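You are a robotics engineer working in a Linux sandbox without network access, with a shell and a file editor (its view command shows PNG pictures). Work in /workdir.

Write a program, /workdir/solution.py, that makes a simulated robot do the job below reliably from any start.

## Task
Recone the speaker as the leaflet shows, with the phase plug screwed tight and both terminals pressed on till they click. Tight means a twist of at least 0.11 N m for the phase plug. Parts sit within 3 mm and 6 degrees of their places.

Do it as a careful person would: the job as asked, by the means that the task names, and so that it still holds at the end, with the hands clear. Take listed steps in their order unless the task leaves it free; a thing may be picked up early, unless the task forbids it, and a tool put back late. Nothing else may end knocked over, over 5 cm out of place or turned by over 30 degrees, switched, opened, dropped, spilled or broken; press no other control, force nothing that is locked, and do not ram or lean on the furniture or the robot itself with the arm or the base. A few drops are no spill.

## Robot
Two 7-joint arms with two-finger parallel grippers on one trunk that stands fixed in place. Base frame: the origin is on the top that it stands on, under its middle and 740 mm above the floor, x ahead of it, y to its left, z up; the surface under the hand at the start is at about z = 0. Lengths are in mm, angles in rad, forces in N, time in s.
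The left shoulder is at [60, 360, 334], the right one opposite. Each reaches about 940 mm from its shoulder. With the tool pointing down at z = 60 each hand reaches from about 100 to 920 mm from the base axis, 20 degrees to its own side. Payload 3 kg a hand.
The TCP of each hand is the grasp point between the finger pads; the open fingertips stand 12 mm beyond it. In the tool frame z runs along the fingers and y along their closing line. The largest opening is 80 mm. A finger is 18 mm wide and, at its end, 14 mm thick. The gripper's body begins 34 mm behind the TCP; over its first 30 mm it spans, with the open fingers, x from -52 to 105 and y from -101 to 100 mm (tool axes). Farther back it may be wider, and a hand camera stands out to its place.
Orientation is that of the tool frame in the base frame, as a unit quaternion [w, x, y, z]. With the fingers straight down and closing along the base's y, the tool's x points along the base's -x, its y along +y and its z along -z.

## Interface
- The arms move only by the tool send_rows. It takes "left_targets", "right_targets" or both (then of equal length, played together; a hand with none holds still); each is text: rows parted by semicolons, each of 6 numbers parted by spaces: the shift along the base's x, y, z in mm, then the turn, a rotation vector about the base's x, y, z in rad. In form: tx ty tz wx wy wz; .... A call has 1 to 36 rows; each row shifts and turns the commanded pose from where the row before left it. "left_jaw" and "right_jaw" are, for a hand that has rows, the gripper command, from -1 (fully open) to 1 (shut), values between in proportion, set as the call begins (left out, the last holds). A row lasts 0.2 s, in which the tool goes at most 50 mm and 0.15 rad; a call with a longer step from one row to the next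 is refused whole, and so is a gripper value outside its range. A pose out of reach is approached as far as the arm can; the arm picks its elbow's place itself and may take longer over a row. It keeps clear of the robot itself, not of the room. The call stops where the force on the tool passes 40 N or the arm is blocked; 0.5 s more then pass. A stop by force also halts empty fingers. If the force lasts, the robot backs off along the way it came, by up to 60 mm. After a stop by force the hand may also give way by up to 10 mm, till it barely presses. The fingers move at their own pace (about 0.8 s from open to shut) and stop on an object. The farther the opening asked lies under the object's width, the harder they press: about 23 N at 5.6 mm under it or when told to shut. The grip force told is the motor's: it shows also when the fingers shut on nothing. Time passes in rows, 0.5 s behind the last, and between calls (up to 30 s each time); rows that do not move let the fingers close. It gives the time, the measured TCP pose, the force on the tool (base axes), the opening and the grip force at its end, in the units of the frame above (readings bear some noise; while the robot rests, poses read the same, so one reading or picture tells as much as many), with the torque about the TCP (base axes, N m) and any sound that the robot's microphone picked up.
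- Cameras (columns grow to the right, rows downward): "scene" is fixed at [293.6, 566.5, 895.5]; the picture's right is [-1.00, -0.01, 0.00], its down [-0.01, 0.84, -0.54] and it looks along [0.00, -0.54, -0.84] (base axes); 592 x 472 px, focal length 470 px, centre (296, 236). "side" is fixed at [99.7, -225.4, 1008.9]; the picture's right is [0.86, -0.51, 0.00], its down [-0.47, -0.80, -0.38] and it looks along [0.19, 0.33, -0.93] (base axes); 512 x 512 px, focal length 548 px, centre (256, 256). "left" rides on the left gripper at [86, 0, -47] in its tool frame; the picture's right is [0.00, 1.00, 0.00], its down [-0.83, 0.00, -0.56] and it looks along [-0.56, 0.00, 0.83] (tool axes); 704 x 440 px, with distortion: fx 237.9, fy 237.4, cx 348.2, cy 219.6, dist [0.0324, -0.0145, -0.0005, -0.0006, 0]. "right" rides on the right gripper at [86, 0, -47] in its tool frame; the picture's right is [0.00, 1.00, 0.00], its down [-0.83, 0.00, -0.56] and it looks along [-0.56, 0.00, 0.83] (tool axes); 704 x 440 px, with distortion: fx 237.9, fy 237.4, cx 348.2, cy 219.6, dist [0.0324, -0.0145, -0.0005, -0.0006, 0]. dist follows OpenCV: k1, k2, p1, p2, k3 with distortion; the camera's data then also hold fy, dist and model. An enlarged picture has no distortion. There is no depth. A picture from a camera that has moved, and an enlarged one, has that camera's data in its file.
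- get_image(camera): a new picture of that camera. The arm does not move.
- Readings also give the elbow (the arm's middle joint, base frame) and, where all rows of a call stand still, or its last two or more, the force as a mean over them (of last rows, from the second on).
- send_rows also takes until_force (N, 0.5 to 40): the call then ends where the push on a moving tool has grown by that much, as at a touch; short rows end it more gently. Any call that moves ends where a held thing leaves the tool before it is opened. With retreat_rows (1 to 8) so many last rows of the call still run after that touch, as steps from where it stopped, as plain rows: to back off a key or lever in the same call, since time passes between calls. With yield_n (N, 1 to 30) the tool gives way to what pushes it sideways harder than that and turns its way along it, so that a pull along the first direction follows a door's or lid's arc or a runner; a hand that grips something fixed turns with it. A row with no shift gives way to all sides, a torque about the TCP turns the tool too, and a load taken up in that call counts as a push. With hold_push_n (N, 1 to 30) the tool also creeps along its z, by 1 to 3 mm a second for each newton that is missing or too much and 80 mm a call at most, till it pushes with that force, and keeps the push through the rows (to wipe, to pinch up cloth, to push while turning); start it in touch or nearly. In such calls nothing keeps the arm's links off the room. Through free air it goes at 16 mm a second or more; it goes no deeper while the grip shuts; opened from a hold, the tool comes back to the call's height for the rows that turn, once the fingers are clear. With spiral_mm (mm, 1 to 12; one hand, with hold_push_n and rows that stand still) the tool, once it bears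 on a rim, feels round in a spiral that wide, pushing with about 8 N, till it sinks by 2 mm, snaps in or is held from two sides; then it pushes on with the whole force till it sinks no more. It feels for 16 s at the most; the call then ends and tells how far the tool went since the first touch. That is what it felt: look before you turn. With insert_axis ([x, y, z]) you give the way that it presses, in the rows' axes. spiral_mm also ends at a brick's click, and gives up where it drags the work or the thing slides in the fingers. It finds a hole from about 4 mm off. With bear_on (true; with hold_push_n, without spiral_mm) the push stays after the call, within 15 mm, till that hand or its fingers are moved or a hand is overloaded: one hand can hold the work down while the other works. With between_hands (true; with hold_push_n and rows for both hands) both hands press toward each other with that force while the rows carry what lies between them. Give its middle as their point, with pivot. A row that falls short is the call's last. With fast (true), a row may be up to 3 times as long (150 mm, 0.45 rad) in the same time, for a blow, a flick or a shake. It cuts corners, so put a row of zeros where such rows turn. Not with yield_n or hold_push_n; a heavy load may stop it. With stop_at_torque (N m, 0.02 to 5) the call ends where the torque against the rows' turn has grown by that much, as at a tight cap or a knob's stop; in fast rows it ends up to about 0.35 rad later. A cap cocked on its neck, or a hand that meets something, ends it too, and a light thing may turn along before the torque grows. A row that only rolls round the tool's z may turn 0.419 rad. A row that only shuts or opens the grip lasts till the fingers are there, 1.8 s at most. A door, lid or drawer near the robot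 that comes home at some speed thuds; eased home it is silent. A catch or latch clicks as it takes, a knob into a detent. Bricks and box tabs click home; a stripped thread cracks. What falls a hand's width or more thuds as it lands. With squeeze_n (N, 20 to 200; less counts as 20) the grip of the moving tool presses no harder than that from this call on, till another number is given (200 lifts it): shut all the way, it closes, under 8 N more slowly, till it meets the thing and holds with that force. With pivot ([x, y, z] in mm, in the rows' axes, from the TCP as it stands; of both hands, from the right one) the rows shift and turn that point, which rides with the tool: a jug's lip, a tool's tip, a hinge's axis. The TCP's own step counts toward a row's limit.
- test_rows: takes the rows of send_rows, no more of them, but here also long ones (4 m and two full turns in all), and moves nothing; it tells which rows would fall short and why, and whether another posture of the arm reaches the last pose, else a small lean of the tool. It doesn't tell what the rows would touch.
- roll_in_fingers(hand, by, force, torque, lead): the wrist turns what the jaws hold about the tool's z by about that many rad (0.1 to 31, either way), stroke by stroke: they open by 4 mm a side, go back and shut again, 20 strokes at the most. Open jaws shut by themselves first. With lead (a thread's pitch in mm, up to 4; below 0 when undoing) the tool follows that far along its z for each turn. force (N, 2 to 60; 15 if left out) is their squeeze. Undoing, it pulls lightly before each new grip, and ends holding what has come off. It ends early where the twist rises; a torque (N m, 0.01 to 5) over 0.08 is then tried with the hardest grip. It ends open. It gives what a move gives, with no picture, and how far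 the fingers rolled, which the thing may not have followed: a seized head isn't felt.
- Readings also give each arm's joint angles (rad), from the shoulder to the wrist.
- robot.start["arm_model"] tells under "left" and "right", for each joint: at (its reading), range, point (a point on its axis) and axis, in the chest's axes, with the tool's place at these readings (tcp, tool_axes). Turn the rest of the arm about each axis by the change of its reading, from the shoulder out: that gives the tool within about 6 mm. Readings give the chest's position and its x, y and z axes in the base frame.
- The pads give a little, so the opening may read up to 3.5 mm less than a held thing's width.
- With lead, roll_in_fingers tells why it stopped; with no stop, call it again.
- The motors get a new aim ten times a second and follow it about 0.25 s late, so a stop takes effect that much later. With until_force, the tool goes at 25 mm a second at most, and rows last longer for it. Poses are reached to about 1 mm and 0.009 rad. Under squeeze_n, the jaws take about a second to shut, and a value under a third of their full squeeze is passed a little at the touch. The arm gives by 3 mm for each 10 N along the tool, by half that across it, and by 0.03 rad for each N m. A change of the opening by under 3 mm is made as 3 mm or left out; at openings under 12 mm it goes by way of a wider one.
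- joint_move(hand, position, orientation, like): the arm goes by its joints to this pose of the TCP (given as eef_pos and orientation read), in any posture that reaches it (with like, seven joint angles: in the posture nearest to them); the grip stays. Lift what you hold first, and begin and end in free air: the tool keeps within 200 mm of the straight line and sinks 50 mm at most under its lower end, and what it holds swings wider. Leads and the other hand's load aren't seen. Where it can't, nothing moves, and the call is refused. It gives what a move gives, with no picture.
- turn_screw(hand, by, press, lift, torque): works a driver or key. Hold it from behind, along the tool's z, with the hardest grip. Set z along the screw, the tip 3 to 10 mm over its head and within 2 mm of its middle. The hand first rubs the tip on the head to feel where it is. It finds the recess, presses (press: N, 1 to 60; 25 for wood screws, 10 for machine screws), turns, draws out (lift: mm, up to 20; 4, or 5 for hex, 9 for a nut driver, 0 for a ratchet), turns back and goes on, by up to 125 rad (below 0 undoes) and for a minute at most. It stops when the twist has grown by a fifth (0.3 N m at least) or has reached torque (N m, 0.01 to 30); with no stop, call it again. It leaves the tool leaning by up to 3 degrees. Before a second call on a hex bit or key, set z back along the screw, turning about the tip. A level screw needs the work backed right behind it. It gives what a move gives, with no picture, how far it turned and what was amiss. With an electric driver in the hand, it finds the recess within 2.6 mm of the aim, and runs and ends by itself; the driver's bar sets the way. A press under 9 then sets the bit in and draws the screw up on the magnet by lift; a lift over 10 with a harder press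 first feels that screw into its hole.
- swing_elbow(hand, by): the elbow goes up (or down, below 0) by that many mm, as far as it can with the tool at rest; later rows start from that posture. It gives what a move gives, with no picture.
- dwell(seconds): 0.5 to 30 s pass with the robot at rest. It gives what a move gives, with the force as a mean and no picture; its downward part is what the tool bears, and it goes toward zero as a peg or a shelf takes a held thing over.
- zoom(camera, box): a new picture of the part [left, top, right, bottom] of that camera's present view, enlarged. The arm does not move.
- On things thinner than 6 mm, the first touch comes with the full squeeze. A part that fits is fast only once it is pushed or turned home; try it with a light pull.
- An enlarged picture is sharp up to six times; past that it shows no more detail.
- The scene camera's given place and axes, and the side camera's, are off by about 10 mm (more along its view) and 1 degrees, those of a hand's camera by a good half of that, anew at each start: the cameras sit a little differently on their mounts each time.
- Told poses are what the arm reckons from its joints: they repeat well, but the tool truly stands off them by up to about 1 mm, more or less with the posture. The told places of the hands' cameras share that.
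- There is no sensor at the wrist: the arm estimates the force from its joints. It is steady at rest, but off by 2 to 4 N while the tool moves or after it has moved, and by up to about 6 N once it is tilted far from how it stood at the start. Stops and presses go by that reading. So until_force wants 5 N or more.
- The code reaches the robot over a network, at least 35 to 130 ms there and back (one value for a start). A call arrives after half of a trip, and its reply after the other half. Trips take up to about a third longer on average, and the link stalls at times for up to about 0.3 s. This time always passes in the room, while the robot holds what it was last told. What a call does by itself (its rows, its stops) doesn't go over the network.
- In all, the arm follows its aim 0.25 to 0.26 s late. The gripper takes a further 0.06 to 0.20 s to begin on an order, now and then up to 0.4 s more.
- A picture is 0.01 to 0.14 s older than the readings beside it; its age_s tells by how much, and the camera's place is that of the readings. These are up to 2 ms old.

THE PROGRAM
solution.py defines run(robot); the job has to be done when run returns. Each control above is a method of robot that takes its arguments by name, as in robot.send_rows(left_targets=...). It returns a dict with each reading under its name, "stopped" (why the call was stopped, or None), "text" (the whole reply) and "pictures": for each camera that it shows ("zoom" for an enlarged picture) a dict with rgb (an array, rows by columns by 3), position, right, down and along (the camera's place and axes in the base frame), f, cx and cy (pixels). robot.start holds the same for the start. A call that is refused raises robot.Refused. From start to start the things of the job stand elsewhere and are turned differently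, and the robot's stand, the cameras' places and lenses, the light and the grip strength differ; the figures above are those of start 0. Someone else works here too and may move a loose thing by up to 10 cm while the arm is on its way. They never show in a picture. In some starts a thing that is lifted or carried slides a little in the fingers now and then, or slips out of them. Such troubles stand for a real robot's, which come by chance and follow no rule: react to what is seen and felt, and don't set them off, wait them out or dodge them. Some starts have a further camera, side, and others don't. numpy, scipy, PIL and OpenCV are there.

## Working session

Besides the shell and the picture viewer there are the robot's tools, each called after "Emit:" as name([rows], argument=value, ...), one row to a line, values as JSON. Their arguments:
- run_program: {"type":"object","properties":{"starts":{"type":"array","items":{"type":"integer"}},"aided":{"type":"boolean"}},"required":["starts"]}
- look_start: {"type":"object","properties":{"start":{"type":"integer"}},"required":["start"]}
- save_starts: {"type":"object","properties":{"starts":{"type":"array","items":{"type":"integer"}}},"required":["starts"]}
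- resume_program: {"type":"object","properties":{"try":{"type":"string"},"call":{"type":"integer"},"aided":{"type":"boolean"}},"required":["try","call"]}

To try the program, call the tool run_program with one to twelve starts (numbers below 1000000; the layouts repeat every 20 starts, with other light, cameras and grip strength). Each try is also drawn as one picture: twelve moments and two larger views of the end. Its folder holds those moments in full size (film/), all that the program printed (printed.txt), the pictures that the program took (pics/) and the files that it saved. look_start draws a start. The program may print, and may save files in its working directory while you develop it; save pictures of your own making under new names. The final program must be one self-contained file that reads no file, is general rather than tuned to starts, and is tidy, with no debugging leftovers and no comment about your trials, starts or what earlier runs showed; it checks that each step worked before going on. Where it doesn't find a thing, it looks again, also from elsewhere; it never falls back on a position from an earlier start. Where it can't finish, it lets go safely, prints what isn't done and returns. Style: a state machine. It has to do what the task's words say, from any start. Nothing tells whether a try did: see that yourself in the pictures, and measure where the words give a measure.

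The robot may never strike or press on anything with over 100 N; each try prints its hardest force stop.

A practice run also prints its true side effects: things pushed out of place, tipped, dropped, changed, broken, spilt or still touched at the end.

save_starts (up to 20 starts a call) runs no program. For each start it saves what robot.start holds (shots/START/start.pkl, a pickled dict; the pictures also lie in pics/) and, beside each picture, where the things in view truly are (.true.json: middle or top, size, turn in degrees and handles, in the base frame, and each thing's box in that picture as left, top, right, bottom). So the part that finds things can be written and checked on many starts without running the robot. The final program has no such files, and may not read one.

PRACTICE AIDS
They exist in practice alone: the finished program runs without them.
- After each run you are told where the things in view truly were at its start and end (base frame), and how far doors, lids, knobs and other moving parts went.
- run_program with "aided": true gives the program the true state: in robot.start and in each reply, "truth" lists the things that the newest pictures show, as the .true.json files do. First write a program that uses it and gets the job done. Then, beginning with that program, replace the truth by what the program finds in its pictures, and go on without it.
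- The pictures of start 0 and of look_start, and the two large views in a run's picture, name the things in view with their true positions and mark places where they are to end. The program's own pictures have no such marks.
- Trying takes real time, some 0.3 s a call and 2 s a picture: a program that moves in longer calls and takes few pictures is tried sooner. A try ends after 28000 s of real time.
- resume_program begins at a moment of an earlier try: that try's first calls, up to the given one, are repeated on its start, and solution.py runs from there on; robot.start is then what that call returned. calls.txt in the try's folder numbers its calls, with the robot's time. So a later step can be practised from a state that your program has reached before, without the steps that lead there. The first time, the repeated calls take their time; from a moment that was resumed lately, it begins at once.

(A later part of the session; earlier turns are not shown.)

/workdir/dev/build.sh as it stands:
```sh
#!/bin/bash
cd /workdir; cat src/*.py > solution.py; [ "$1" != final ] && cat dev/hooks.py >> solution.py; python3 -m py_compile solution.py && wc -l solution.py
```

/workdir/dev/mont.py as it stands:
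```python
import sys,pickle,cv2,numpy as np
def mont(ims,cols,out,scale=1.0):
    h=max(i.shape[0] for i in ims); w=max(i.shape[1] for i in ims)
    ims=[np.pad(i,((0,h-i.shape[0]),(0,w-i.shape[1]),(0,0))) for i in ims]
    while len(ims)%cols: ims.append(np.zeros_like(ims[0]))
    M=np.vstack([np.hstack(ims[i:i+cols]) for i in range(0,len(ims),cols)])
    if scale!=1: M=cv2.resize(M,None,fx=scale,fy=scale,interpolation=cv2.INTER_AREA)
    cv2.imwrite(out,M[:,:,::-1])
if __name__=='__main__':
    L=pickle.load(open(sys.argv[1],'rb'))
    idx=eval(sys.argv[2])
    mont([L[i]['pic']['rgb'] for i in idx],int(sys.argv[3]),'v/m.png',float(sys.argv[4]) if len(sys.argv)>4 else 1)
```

```bash
cd /workdir && cat src/f_plan.py
```

```text
# ---------------------------------------------------------------------------------------------
# Planning: where to look from, how to take a thing, where to put it, and by which way
# ---------------------------------------------------------------------------------------------

SEAT, TURN, SHIFT = range(3)
TRAVEL_HEIGHTS = (0, 90, 130, 170, 210, 260)
TRAVEL_MARGIN = 21
TILTS = np.radians([0, 20, -20, 35, -30, 48])
JOINT_LEVERS = np.array([500, 200, 100, 150, 100, 150, 260])
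SET_DOWN_AREA = (170, -420), (530, 430)


@dataclass
class Take:
    """A way to take a thing: to seat it, to turn it by a quarter, or to shift it to where it can be taken better.

    `hold` is the tool's pose in the thing's frame, which shutting the fingers changes by `straighten`.
    The thing is set down with the tool at one of `end_tilts`, and rolled sideways by `end_roll`.
    """
    purpose: int
    model: Model
    hold: np.ndarray
    width: float
    end_tilts: tuple = ()
    cost: float = 0.0
    straighten: np.ndarray = field(default_factory=lambda: np.eye(4))
    end_roll: float = 0.0
    arm: Arm = None
    opening: float = 0.0

    @property
    def release(self):
        return min(80, self.width + self.model.grip.release - self.model.grip.width)


def tip_depth(tilt):
    """How far under the tool's point the fingers reach at this tilt."""
    return FINGERTIP * math.cos(tilt) + PAD_HALF_WIDTH * abs(math.sin(tilt))


def quarter_turn(tilt, quarter=90 * DEG):
    """The tilts at which to set down a cylinder; it drops by the last few degrees of the turn itself."""
    return tuple(tilt - math.copysign(quarter - left * DEG, tilt) for left in (0, 6, 12))


def from_above(grip, tilt):
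    return shift(-grip.ahead, 0, grip.height + tip_depth(tilt) - FINGERTIP) @ pointing(0, tilt)


def upright_takes(model):
    for heading, tilt in itertools.product(angles(24), TILTS):
        hold = turn(z=heading) @ from_above(model.grip, tilt)
        yield Take(SHIFT if tilt else SEAT, model, hold, model.grip.width, (tilt,), abs(tilt))


def gasket_takes(thing):
    """A gasket is taken across its width. To shift it, the fingers may also take it higher up, or come askew and
    turn it as they shut. One that stands on edge is taken by its faces, and leant over as it is set down."""
    side = max((0, 90 * DEG, 180 * DEG, -90 * DEG), key=lambda angle: (thing.pose @ turn(y=angle))[2, 2])
    on_edge = abs(side) == 90 * DEG
    for aside, way, tilt, askew, higher in itertools.product(
            np.radians([0, 15, -15, 28, -28, 36, -36]), (1, -1), TILTS, np.radians([0, 30, -30, 55, -55]), (0, 2.5)):
        spot = along_gasket(aside) @ shift(z=6) @ turn(y=side) @ turn(z=way * 90 * DEG)
        hold = spot @ turn(z=askew) @ shift(z=higher - 6) @ from_above(GASKET.grip, tilt)
        width = (GASKET.grip.width + 2 * PAD_HALF_WIDTH * abs(math.sin(askew))) / math.cos(askew)
        purpose = SHIFT if tilt or askew or higher or on_edge or abs(aside) > 30 * DEG else SEAT
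        yield Take(purpose, GASKET, hold, width, (tilt,), 11 * abs(aside) + abs(tilt) + 6 * abs(askew) + 3 * higher,
                   spot @ turn(z=-askew) @ invert(spot), 35 * DEG * on_edge)


def upside_down_takes(thing):
    model = thing.model
    for heading, tilt in itertools.product(angles(12), np.radians([48, -30])):
        aside = math.copysign(max(0, tip_depth(tilt) + 2 - model.radius), tilt)
        spot = shift(aside, 0, max(17, 0.55 * model.height))
        pose = thing.flipped().pose @ turn(z=heading) @ spot @ pointing(0, tilt)
        yield Take(TURN, model, invert(thing.pose) @ pose, model.grip.width, quarter_turn(tilt))


def over_lying(thing, along, facing, tilt, lowest, aside=0):
    """The hold that has the tool over a lying cylinder's axis, with the fingertips no lower than `lowest`."""
    x, y, z = apply(thing.pose, (0, 0, along))
    pose = shift(x, y, max(z, lowest + tip_depth(tilt))) @ turn(z=heading_of(thing.pose[:3, 2]) + facing)
    return invert(thing.pose) @ pose @ shift(aside) @ pointing(0, tilt)


def standing_up_takes(thing, floor):
    model = thing.model
    for tilt, share in itertools.product(np.radians([48, 42, 36, -30, -24]), (0.55, 0.68)):
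        hold = over_lying(thing, max(17, share * model.height), math.pi * (tilt < 0), tilt, floor + 2)
        yield Take(TURN, model, hold, model.grip.width, quarter_turn(tilt, lean(thing.pose)), 3 * share - abs(tilt))


def shifting_takes(thing, floor):
    """A lying cylinder is best shifted by its sides or its ends; if need be askew, or higher up over a rim."""
    model, axis = thing.model, thing.middle[2]
    for facing, tilt, aside, lowest in itertools.product(
            angles(16), TILTS, (0, 5, -5), (floor + 2, axis - 2.7, axis + 2.3)):
        sin, cos = abs(math.sin(facing)), abs(math.cos(facing))
        by_ends, askew = cos < 0.1, min(sin, cos) > 0.1
        deep_enough = lowest < axis or by_ends and model is not PLUG
        if deep_enough and not (askew and sin > 0.5 and model.height > 30):
            width = model.height if by_ends else model.grip.width * cos + sin * min(model.height, 24)
            cost = abs(tilt) + abs(aside) / 6 + (lowest - floor) / 6 + 4 * askew + by_ends * model.height / 30
            hold = over_lying(thing, model.height / 2, facing, tilt, lowest, aside)
            yield Take(SHIFT, model, hold, width, (tilt,), cost)


def ways_to_take(thing, floor):
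    if thing.model is GASKET:
        return gasket_takes(thing)
    if thing.lies:
        return itertools.chain(standing_up_takes(thing, floor), shifting_takes(thing, floor))
    return upside_down_takes(thing) if thing.model.rolls and thing.pose[2, 2] < 0 else upright_takes(thing.model)


def awkwardness(arm, places):
    """A rough cost of each place to work at: least at middle reach."""
    return ((arm.distance_to(places) - 520) / 130) ** 2


def strain(arm, pose):
    """A rough cost of a pose: least at middle reach, with the hand turned the way that the arm points."""
    bearing = heading_of(pose[:3, 3] - arm.shoulder) + 90 * DEG
    twist = math.remainder(heading_of(pose[:3, 1]) - bearing, 2 * math.pi)
    return 0.6 * awkwardness(arm, pose[:3, 3]) + 0.3 * twist ** 2


class Planner:
    """Plans among the things of the world as they are now, leaving out those in `without`."""

    def __init__(self, arms, world, *without):
        self.arms, self.world, self.without = arms, world, without
        self.relief, self.surroundings = Relief(world, *without), Relief(world, *without, *FIXTURES)

    def room(self, pose, narrow, wide):
        """The margin that the hand keeps at a pose while its fingers go between two openings; 0 if too little."""
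        fingers, body = apply(pose, finger_points(narrow, wide)), apply(pose, HAND_BODY)
        kept = itertools.takewhile(lambda m: self.relief.clears(fingers, m, 1) and self.relief.clears(body, 2 * m),
                                   (1.5, 3, 6))
        return max(kept, default=0)

    def allows(self, arm, joints, margin):
        """Whether the arm has such a posture, and keeps the margin in it from the robot and the things."""
        return (joints is not None and arm.gap_to_robot(joints) > margin - 9
                and self.surroundings.clears(arm.links(joints), margin))

    def ladder(self, arm, pose, joints=None):
        """The pose, raised to one travelling height after another as far as the arm can, with its joint angles."""
        margin = 12 if joints is None else 1.5
        for height in TRAVEL_HEIGHTS:
            rung = raised(pose, max(0, height - pose[2, 3]))
            joints = arm.solve(rung, joints)
            if not self.allows(arm, joints, margin):
                return
            yield rung, joints

    def reaches(self, arm, pose):
        return len(list(itertools.islice(self.ladder(arm, pose), 4))) == 4

    def routes(self, arm, goal, load):
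        """Clear ways to the goal, the lowest first. Each has three legs: up, across and down.

        On the way across, the tool turns as an even move of the joints would turn it, and goes
        either straight or round the shoulder.
        """
        starts = list(self.ladder(arm, arm.aim, arm.joints)) or [(arm.aim, arm.joints)]
        ends = list(self.ladder(arm, goal))
        opening = round(arm.read("opening"))
        hand = np.vstack([HAND_BODY, finger_points(opening, opening), load])

        def is_clear(pose, near):
            leaving = abs(near - first) @ JOINT_LEVERS < 75
            return (self.relief.clears(apply(pose, hand), 12 if leaving else TRAVEL_MARGIN)
                    and self.allows(arm, arm.solve(pose, near), 1.5 if leaving else 6))

        heights = None
        for level in range(len(TRAVEL_HEIGHTS) if ends else 0):
            (start, first), (end, last) = starts[:level + 1][-1], ends[:level + 1][-1]
            if heights != (start[2, 3], end[2, 3]):
                heights = start[2, 3], end[2, 3]
                path = np.linspace(first, last, int(abs(last - first) @ JOINT_LEVERS / 36) + 2)
                arc = [arm.chain(joints)[0] for joints in path]
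                line = np.linspace(start[:3, 3], end[:3, 3], len(path))
                for across in ([shift(*point - pose[:3, 3]) @ pose for point, pose in zip(line, arc)], arc):
                    if all(map(is_clear, across, path)):
                        yield [start], [*across[1:-1], end], [goal]

    def view(self, arm, point, heading, elevation, distance):
        """The pose from which the arm's camera looks at a point; None if the arm cannot go there."""
        pose = pointing(heading, elevation - math.asin(arm.eye[2, 2]))
        eye = pose @ arm.eye
        pose = shift(*point - distance * eye[:3, 2] - eye[:3, 3]) @ pose
        hand = apply(pose, np.vstack([HAND_BODY, finger_points(80, 80)]))
        return pose if self.relief.clears(hand, TRAVEL_MARGIN) and self.reaches(arm, pose) else None

    def views(self, thing, arms, wanted):
        """Arms and poses from which to see a thing well, the best first. A lying cylinder is seen along its axis."""
        def cost(option):
            arm, heading, (elevation, distance) = option
            across = math.sin(heading - heading_of(axis)) ** 2 * (abs(axis[2]) < 0.5)
            return strain(arm, shift(*thing.middle) @ pointing(heading)) + 6 * across + abs(distance - wanted) / 30

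        axis, others = thing.pose[:3, 2], self.world.others(thing)
        stands = [(58 * DEG, 190), (50 * DEG, 215), (70 * DEG, 230), (58 * DEG, 270), (85 * DEG, 290), (45 * DEG, 330)]
        for arm, heading, stand in sorted(itertools.product(arms, angles(18), stands), key=cost):
            pose = self.view(arm, thing.middle, heading, *stand)
            if pose is not None:
                eye = (pose @ arm.eye)[:3, 3]
                if thing in self.world.speaker or np.any([t.hides(thing.points, eye) for t in others], 0).mean() < 0.4:
                    yield arm, pose

    def takes(self, thing):
        """The ways to take a thing after which it can also be put somewhere, the best first."""
        model, ways = thing.model, ways_to_take(thing, self.world.floor(thing.middle))
        goal = self.world.place(next(seat for seat in self.world.open_seats if seat.model is model))
        for _, alike in itertools.groupby(sorted(ways, key=lambda way: way.purpose), lambda way: way.purpose):
            options = []
            for way in alike:
                pose, wide = thing.pose @ way.hold, min(80, way.width + model.grip.approach - model.grip.width)
                for opening, penalty in ((wide, 0), (way.release, 1), (way.width + 5, 3)):
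                    room = self.room(pose, way.width, opening)
                    for arm in self.arms * bool(room):
                        at_seat = 0.6 * awkwardness(arm, goal[:3, 3]) * (way.purpose == SEAT)
                        cost = way.cost + penalty + 6 / room + strain(arm, pose) + at_seat
                        options.append(replace(way, arm=arm, opening=opening, cost=cost))
                    if room >= 3:
                        break
            for take in sorted(options, key=lambda option: option.cost):
                if self.reaches(take.arm, thing.pose @ take.hold):
                    ends = self.seatings(take) if take.purpose == SEAT else self.set_downs(take, thing.middle)
                    if next(ends, None) is not None:
                        yield take

    def is_vacant(self, seat):
        middle = Thing(seat.model, self.world.place(seat)).middle
        rivals = [thing for thing in self.world.loose(seat.model) if thing not in self.without]
        return all(length(thing.middle - middle) > 25 for thing in rivals)

    def seatings(self, take):
        """The seats that a take allows, each with a turn of the part about its axis, the best first."""
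        options = []
        for seat, spin in itertools.product(self.world.open_seats, [0] if take.model.yaws else angles(36)):
            pose = self.world.place(seat) @ turn(z=spin) @ take.hold
            room = seat.model is take.model and self.is_vacant(seat) and self.room(pose, take.release, take.release)
            if room:
                mouth = raised(self.world.place(seat), seat.entry)[None, :3, 3]
                eye = (raised(pose, seat.entry) @ take.arm.eye)[:3, 3]
                hidden = any(thing.hides(mouth, eye)[0] for thing in self.world.speaker)
                options.append((3 / room + 3 * hidden + strain(take.arm, pose), seat, spin, pose))
        for _, seat, spin, pose in sorted(options, key=lambda option: option[0]):
            if self.reaches(take.arm, pose):
                yield seat, spin

    def seaters(self, model):
        """The arms that can bring a part of this model to a seat."""
        ways = [way for way in ways_to_take(Thing(model, np.eye(4)), 0) if way.purpose == SEAT][:2]
        return [arm for arm in self.arms if any(next(self.seatings(replace(way, arm=arm)), None) for way in ways)]

    @cached_property
    def free_places(self):
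        """Level places on the bench and in the trays, each with the radius that is free around it."""
        places = grid(*SET_DOWN_AREA, 30).reshape(-1, 3)
        places[:, 2] = self.world.floor(places)
        level = self.relief.heights <= TRAY_FLOOR
        free = cv2.distanceTransform(level.astype(np.uint8), cv2.DIST_L2, 5) * Relief.CELL
        return places, free[self.relief.cells(places)]

    def set_downs(self, take, origin):
        """Tool poses at which a take can set its thing down, the best first: in the open and in easy reach, and,
        unless it is left lying, in reach of an arm that can seat it."""
        model, arm = take.model, take.arm
        places, free = self.free_places
        cost = length(places - origin) / 300 + awkwardness(arm, places) - np.minimum(free, 80) / 25 - places[:, 2] / 3
        if not Thing(model, pointing(0, take.end_tilts[0]) @ invert(take.hold)).lies:
            onward = np.min([awkwardness(seater, places) for seater in self.seaters(model) or self.arms], 0)
            cost += onward / 2 + 6 * (onward > 1.6)
        cost[(free < model.reach + 5) | (length(places - origin) < 50 * (take.purpose == SHIFT))] = np.inf
        for place in places[np.argsort(cost)[:min(10, np.isfinite(cost).sum())]]:
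            options = []
            for heading, (rank, tilt) in itertools.product(angles(12), enumerate(take.end_tilts)):
                pose = pointing(heading, tilt) @ turn(x=take.end_roll)
                thing = Thing(model, pose @ invert(take.hold))
                pose = shift(*place - (*thing.middle[:2], thing.points[:, 2].min())) @ pose
                room = self.room(pose, take.release, take.release)
                if room:
                    options.append((9 / room + rank / 2 + strain(arm, pose), pose))
            for _, pose in sorted(options, key=lambda option: option[0]):
                if self.reaches(arm, pose) and self.can_go_on(Thing(model, pose @ invert(take.hold))):
                    yield pose

    def can_go_on(self, thing):
        """Whether a cylinder that is left lying like this can be stood up from there."""
        if not thing.lies:
            return True
        turns = standing_up_takes(thing, self.world.floor(thing.middle))
        return any(self.room(thing.pose @ way.hold, way.width, way.model.grip.approach) >= 3
                   and any(self.reaches(arm, thing.pose @ way.hold) for arm in self.arms) for way in turns)
```

```bash
cd /workdir && ls runs/033_start616 runs/033_start616/film; tail -40 runs/033_start616/dev.log | cut -c1-200; cat dev/rp.py
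```

```text
runs/033_start616:
calls.txt
dev.log
film
film.png
pics
printed.txt
snaps.pkl
solution.py

runs/033_start616/film:
00_0s.png
01_22s.png
02_48s.png
03_68s.png
04_92s.png
05_110s.png
06_144s.png
07_171s.png
08_214s.png
09_260s.png
10_325s.png
11_365s.png
    pic 61 l (323.7 -28.8 133.8 h-40 t2)
  pin True spider[337.8 -38.5  23.8] z[ 2 37 93] q0.59 err[-0.2  4.5  9.8] tilt158
APPROACH t=334 cpu=36 spider 
INSPECT t=334 cpu=36 spider 
    pic 62 l (323.7 -28.8 133.8 h-40 t2)
    pic 63 l (323.7 -28.8 133.8 h-40 t2)
  pin True spider[337.8 -38.5  23.8] z[ 2 37 93] q0.59 err[-0.2  4.5  9.8] tilt158
APPROACH t=337 cpu=37 spider 
INSPECT t=337 cpu=37 spider 
    pic 64 l (323.7 -28.8 133.8 h-40 t2)
    pic 65 l (323.7 -28.8 133.8 h-40 t2)
  pin True spider[337.8 -38.5  23.9] z[ 2 37 93] q0.59 err[-0.2  4.5  9.9] tilt158
APPROACH t=340 cpu=38 spider 
INSPECT t=340 cpu=38 spider 
    pic 66 l (323.7 -28.8 133.8 h-40 t2)
    pic 67 l (323.7 -28.8 133.8 h-40 t2)
  pin True spider[337.8 -38.5  23.8] z[ 2 37 93] q0.59 err[-0.2  4.5  9.8] tilt158
APPROACH t=344 cpu=38 spider 
INSPECT t=344 cpu=39 spider 
    pic 68 l (323.7 -28.8 133.8 h-40 t2)
    pic 69 l (323.7 -28.8 133.8 h-40 t2)
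  pin True spider[337.8 -38.5  23.8] z[ 2 37 93] q0.59 err[-0.2  4.5  9.8] tilt158
APPROACH t=347 cpu=39 spider 
INSPECT t=347 cpu=39 spider 
    pic 70 l (323.7 -28.8 133.8 h-40 t2)
    pic 71 l (323.7 -28.8 133.8 h-40 t2)
  pin True spider[337.8 -38.5  23.8] z[ 2 37 93] q0.59 err[-0.2  4.5  9.8] tilt158
APPROACH t=350 cpu=40 spider 
INSPECT t=350 cpu=40 spider 
    pic 72 l (323.7 -28.8 133.8 h-40 t2)
    pic 73 l (323.7 -28.8 133.8 h-40 t2)
  pin True spider[337.8 -38.5  23.8] z[ 2 37 93] q0.60 err[-0.2  4.5  9.8] tilt158
APPROACH t=353 cpu=41 spider 
INSPECT t=353 cpu=41 spider 
    pic 74 l (323.7 -28.8 133.8 h-40 t2)
    pic 75 l (323.7 -28.8 133.8 h-40 t2)
  pin True spider[337.8 -38.5  23.8] z[ 2 37 93] q0.59 err[-0.2  4.5  9.8] tilt158
APPROACH t=356 cpu=42 spider 
GIVE_UP t=356 cpu=42 spider 
FINISH t=356 cpu=42 spider 
import sys,pickle,glob,time
sys.path.insert(0,'dev')
from mont import mont
exec(''.join(open(f).read() for f in sorted(glob.glob('src/*.py'))))
np.set_printoptions(precision=2,suppress=True,linewidth=220)
MODELS={m.name:m for m in [*PARTS,PEG,BASKET,LEAFLET,*TRAYS]}
_c={}
def snaps(run):
    d=glob.glob('runs/%s*'%run)[0]
    if d not in _c: _c[d]=pickle.load(open(d+'/snaps.pkl','rb'))
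    return _c[d]
def load(run,i):
    s=snaps(run)[i]; T=s['told']
    data=dict(right=T[:3,0],down=T[:3,1],along=T[:3,2],position=T[:3,3],f=s['focal'],cx=s['centre'][0]+.5,cy=s['centre'][1]+.5,rgb=cv2.imdecode(s['rgb'],1))
    pic=Picture(data,Camera(s['mount'].copy(),s['cast'],s['cal']),Thing(Model('fingers',finger_boxes(s['opening']-1,s['opening']+3)),s['tool']))
    w=World(); part=None
    for n,p,q,seated,cur in s['things']:
        if n=='cloth': w.things.append(Thing(Model('cloth',[Box((-100,-85,0),(100,85,70),drawn=False)]),p))
        if n in MODELS:
            t=Thing(MODELS[n],p.copy(),q); w.things.append(t)
            if seated:
                b=w.all(BASKET)[0]
                w.seated[min((x for st in STEPS for x in st if x.model is t.model),key=lambda x:length((b.pose@x.pose-p)[:3,3]))]=t
            if cur: part=t
    return pic,w,part,s
def draw(pic,things,others=(),im=None,k=1,col=(0,255,0)):
    im=cv2.resize(pic.rgb.astype(np.uint8),None,fx=k,fy=k,interpolation=cv2.INTER_CUBIC) if im is None else im
    for t in things:
        e=Edges(pic,[t],[o for o in list(others)+list(things) if o is not t],0)
        for u in e.pixels: cv2.circle(im,(int(round((u[0]+.5)*k-.5)),int(round((u[1]+.5)*k-.5))),1,col,-1)
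    return im
def desc(t): return '%s%s z%s q%.2f'%(t.model.name[:7],t.middle.round(1),np.round(t.pose[:3,2]*100).astype(int),t.quality)
def truth(s,t):
    T=[u for u in s['truth'] or [] if 'centre' in u and t.model.name in u['name']]
    return min(T,key=lambda u:length(t.middle-u['centre'])) if T else None
if __name__=='__main__':
    ims=[]
    for i in eval(sys.argv[2]):
        pic,w,part,s=load(sys.argv[1],i)
        im=draw(pic,w.things[3:]) if len(sys.argv)>5 else pic.rgb.astype(np.uint8)
        cv2.putText(im,'%d %s'%(i,s['state']),(5,25),0,0.9,(255,255,0),2); ims.append(im)
    mont(ims,int(sys.argv[3]),'v/m.png',float(sys.argv[4]))
```

```bash
cd /workdir && python3 dev/rp.py 033_start616 "[60,61]" 2 1.0 draw && cp v/m.png v/a.png; grep -n "pic\|pin \|hunted" runs/033_start612/dev.log | tail -50 | cut -c1-160; tail -12 runs/033_start617/dev.log | cut -c1-160
```

```text
111:  pin True voice c[178.4 203.2  25. ] z[  0   0 100] q0.86 err[0.4 0.2 0. ] tilt0
114:    pic 45 r (180.7 200.7 92.5 h75 t0)
116:    pic 46 r (178.0 202.1 51.8 h75 t0)
118:    pic 47 r (178.4 203.5 100.2 h75 t0)
122:    pic 48 r (359.8 61.8 124.4 h55 t0)
125:    pic 49 r (358.2 65.4 116.3 h55 t0)
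133:    pic 50 r (356.8 65.6 104.4 h55 t-0)
137:    pic 51 l (396.2 -113.9 120.3 h-60 t2)
138:    pic 52 l (396.2 -113.9 120.3 h-60 t2)
139:  pin True spider[ 405.2 -128.2   10.9] z[  0   0 100] q0.76 err[ 0.2 -0.2 -0.1] tilt0
142:    pic 53 r (403.3 -127.0 67.1 h45 t-0)
144:    pic 54 r (407.3 -128.4 28.3 h45 t-0)
146:    pic 55 r (405.6 -129.6 75.5 h44 t0)
153:    pic 56 l (403.2 -81.7 213.1 h-60 t29)
155:    pic 57 r (369.6 -39.8 114.5 h-0 t2)
156:    pic 58 r (369.6 -39.8 114.5 h-0 t2)
157:  pin False spider[386.4 -40.5   5.6] z[  0   0 100] q0.47 err[ 2.4 -3.5 -8.4] tilt10
159:    pic 59 r (348.8 49.1 151.3 h60 t2)
161:    pic 60 l (356.8 10.7 184.3 h-60 t2)
162:    pic 61 r (339.2 -76.5 184.7 h40 t3)
163:    pic 62 r (414.8 -91.8 184.6 h120 t3)
164:  hunted ['spider[385.1 -37.4  14. ] z[ 0 17 99] q0.76 err[ 1.1 -0.4  0. ] tilt10']
166:    pic 63 l (384.1 -20.5 126.5 h-80 t3)
167:    pic 64 l (384.1 -20.5 126.5 h-80 t3)
168:  pin True spider[384.  -36.2  15.1] z[ 0 18 98] q0.62 err[0.  0.8 1.1] tilt10
171:    pic 65 l (382.7 -19.7 127.1 h-80 t3)
172:    pic 66 l (382.7 -19.7 127.1 h-80 t3)
173:  pin True spider[384.  -34.4  15.1] z[-1 36 93] q0.43 err[0.  2.6 1.1] tilt10
176:    pic 67 l (376.9 -19.6 127.7 h-60 t3)
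177:    pic 68 l (376.9 -19.6 127.7 h-60 t3)
178:  pin False spider[384.  -34.4  15.1] z[-1 36 93] q0.43 err[0.  2.6 1.1] tilt10
180:    pic 69 l (398.5 -55.9 213.8 h-60 t29)
182:    pic 70 r (388.1 -57.8 117.6 h100 t2)
183:    pic 71 r (388.1 -57.8 117.6 h100 t2)
184:  pin False spider[386.6 -41.7   5.7] z[  0   0 100] q0.43 err[ 2.6 -4.7 -8.3] tilt10
186:    pic 72 r (349.8 51.5 154.9 h60 t2)
188:    pic 73 l (357.6 9.9 183.9 h-60 t2)
189:    pic 74 r (339.3 -79.1 184.5 h40 t2)
190:    pic 75 r (414.5 -94.3 184.1 h120 t2)
191:  hunted ['spider[385.  -37.1  13.8] z[ 0 17 99] q0.76 err[ 1.  -0.1 -0.2] tilt10']
193:    pic 76 l (381.8 -19.5 124.3 h-80 t2)
194:    pic 77 l (381.8 -19.5 124.3 h-80 t2)
195:  pin True spider[384.  -36.2  14.9] z[ 0 19 98] q0.63 err[0.  0.8 0.9] tilt10
198:    pic 78 l (381.5 -18.4 126.0 h-80 t2)
199:    pic 79 l (381.5 -18.4 126.0 h-80 t2)
200:  pin True spider[384.1 -34.4  14.8] z[ 0 35 93] q0.43 err[0.1 2.6 0.8] tilt10
203:    pic 80 l (375.4 -18.1 125.3 h-60 t2)
204:    pic 81 l (375.4 -18.1 125.3 h-60 t2)
205:  pin False spider[384.1 -34.4  14.8] z[ 0 35 93] q0.43 err[0.1 2.6 0.8] tilt10
207:    pic 82 l (396.8 -55.8 212.5 h-60 t29)
INSPECT t=155 cpu=29 voice coil 
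    pic 40 r (282.4 280.6 133.6 h80 t2)
    pic 41 r (282.4 280.6 133.6 h80 t2)
  pin True voice c[281.3 296.5  21.7] z[-20 -96 -21] q0.64 err[-0.7  3.5 -5.3] tilt103
APPROACH t=160 cpu=31 voice coil 
INSPECT t=160 cpu=31 voice coil 
    pic 42 r (282.4 280.6 133.7 h80 t2)
    pic 43 r (282.4 280.6 133.7 h80 t2)
  pin True voice c[281.3 296.7  21.5] z[-20 -95 -22] q0.65 err[-0.7  3.7 -5.5] tilt103
APPROACH t=164 cpu=32 voice coil 
GIVE_UP t=164 cpu=32 voice coil 
FINISH t=164 cpu=32 voice coil 
```

View /workdir/v/a.png

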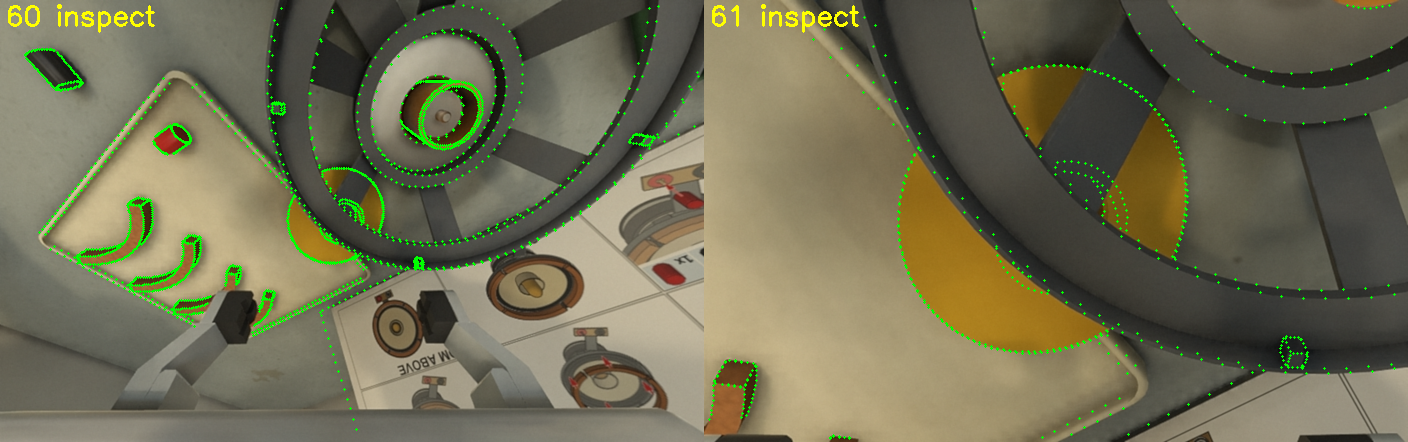

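```bash
cd /workdir && sed -i 's/^DROP = {.*}$/DROP = {}/' dev/hooks.py && grep -n "^DROP" dev/hooks.py && dev/build.sh final && grep -n "truth\|pickle\|open(" solution.py; head -30 solution.py
```

```text
58:DROP = {}
1853 solution.py
"""Recone a loudspeaker with a two-armed robot.

Everything is found with the hand cameras: a search by colour proposes poses, and a fit of the
thing's edges makes them exact. A state machine (class Job) then takes the leaflet's steps in
order: find the part, pick it, stand it up if it lies, seat it, fasten it, and check it.

Lengths are in mm and angles in rad. A pose is a 4 x 4 matrix, in the base frame unless said otherwise.
"""
import itertools
import math
from collections import Counter, defaultdict
from dataclasses import dataclass, field, replace
from functools import cache, cached_property

import cv2
import numpy as np

DEG = math.pi / 180


# ---------------------------------------------------------------------------------------------
# Poses
# ---------------------------------------------------------------------------------------------

def shift(x=0.0, y=0.0, z=0.0):
    pose = np.eye(4)
    pose[:3, 3] = x, y, z
    return pose
```

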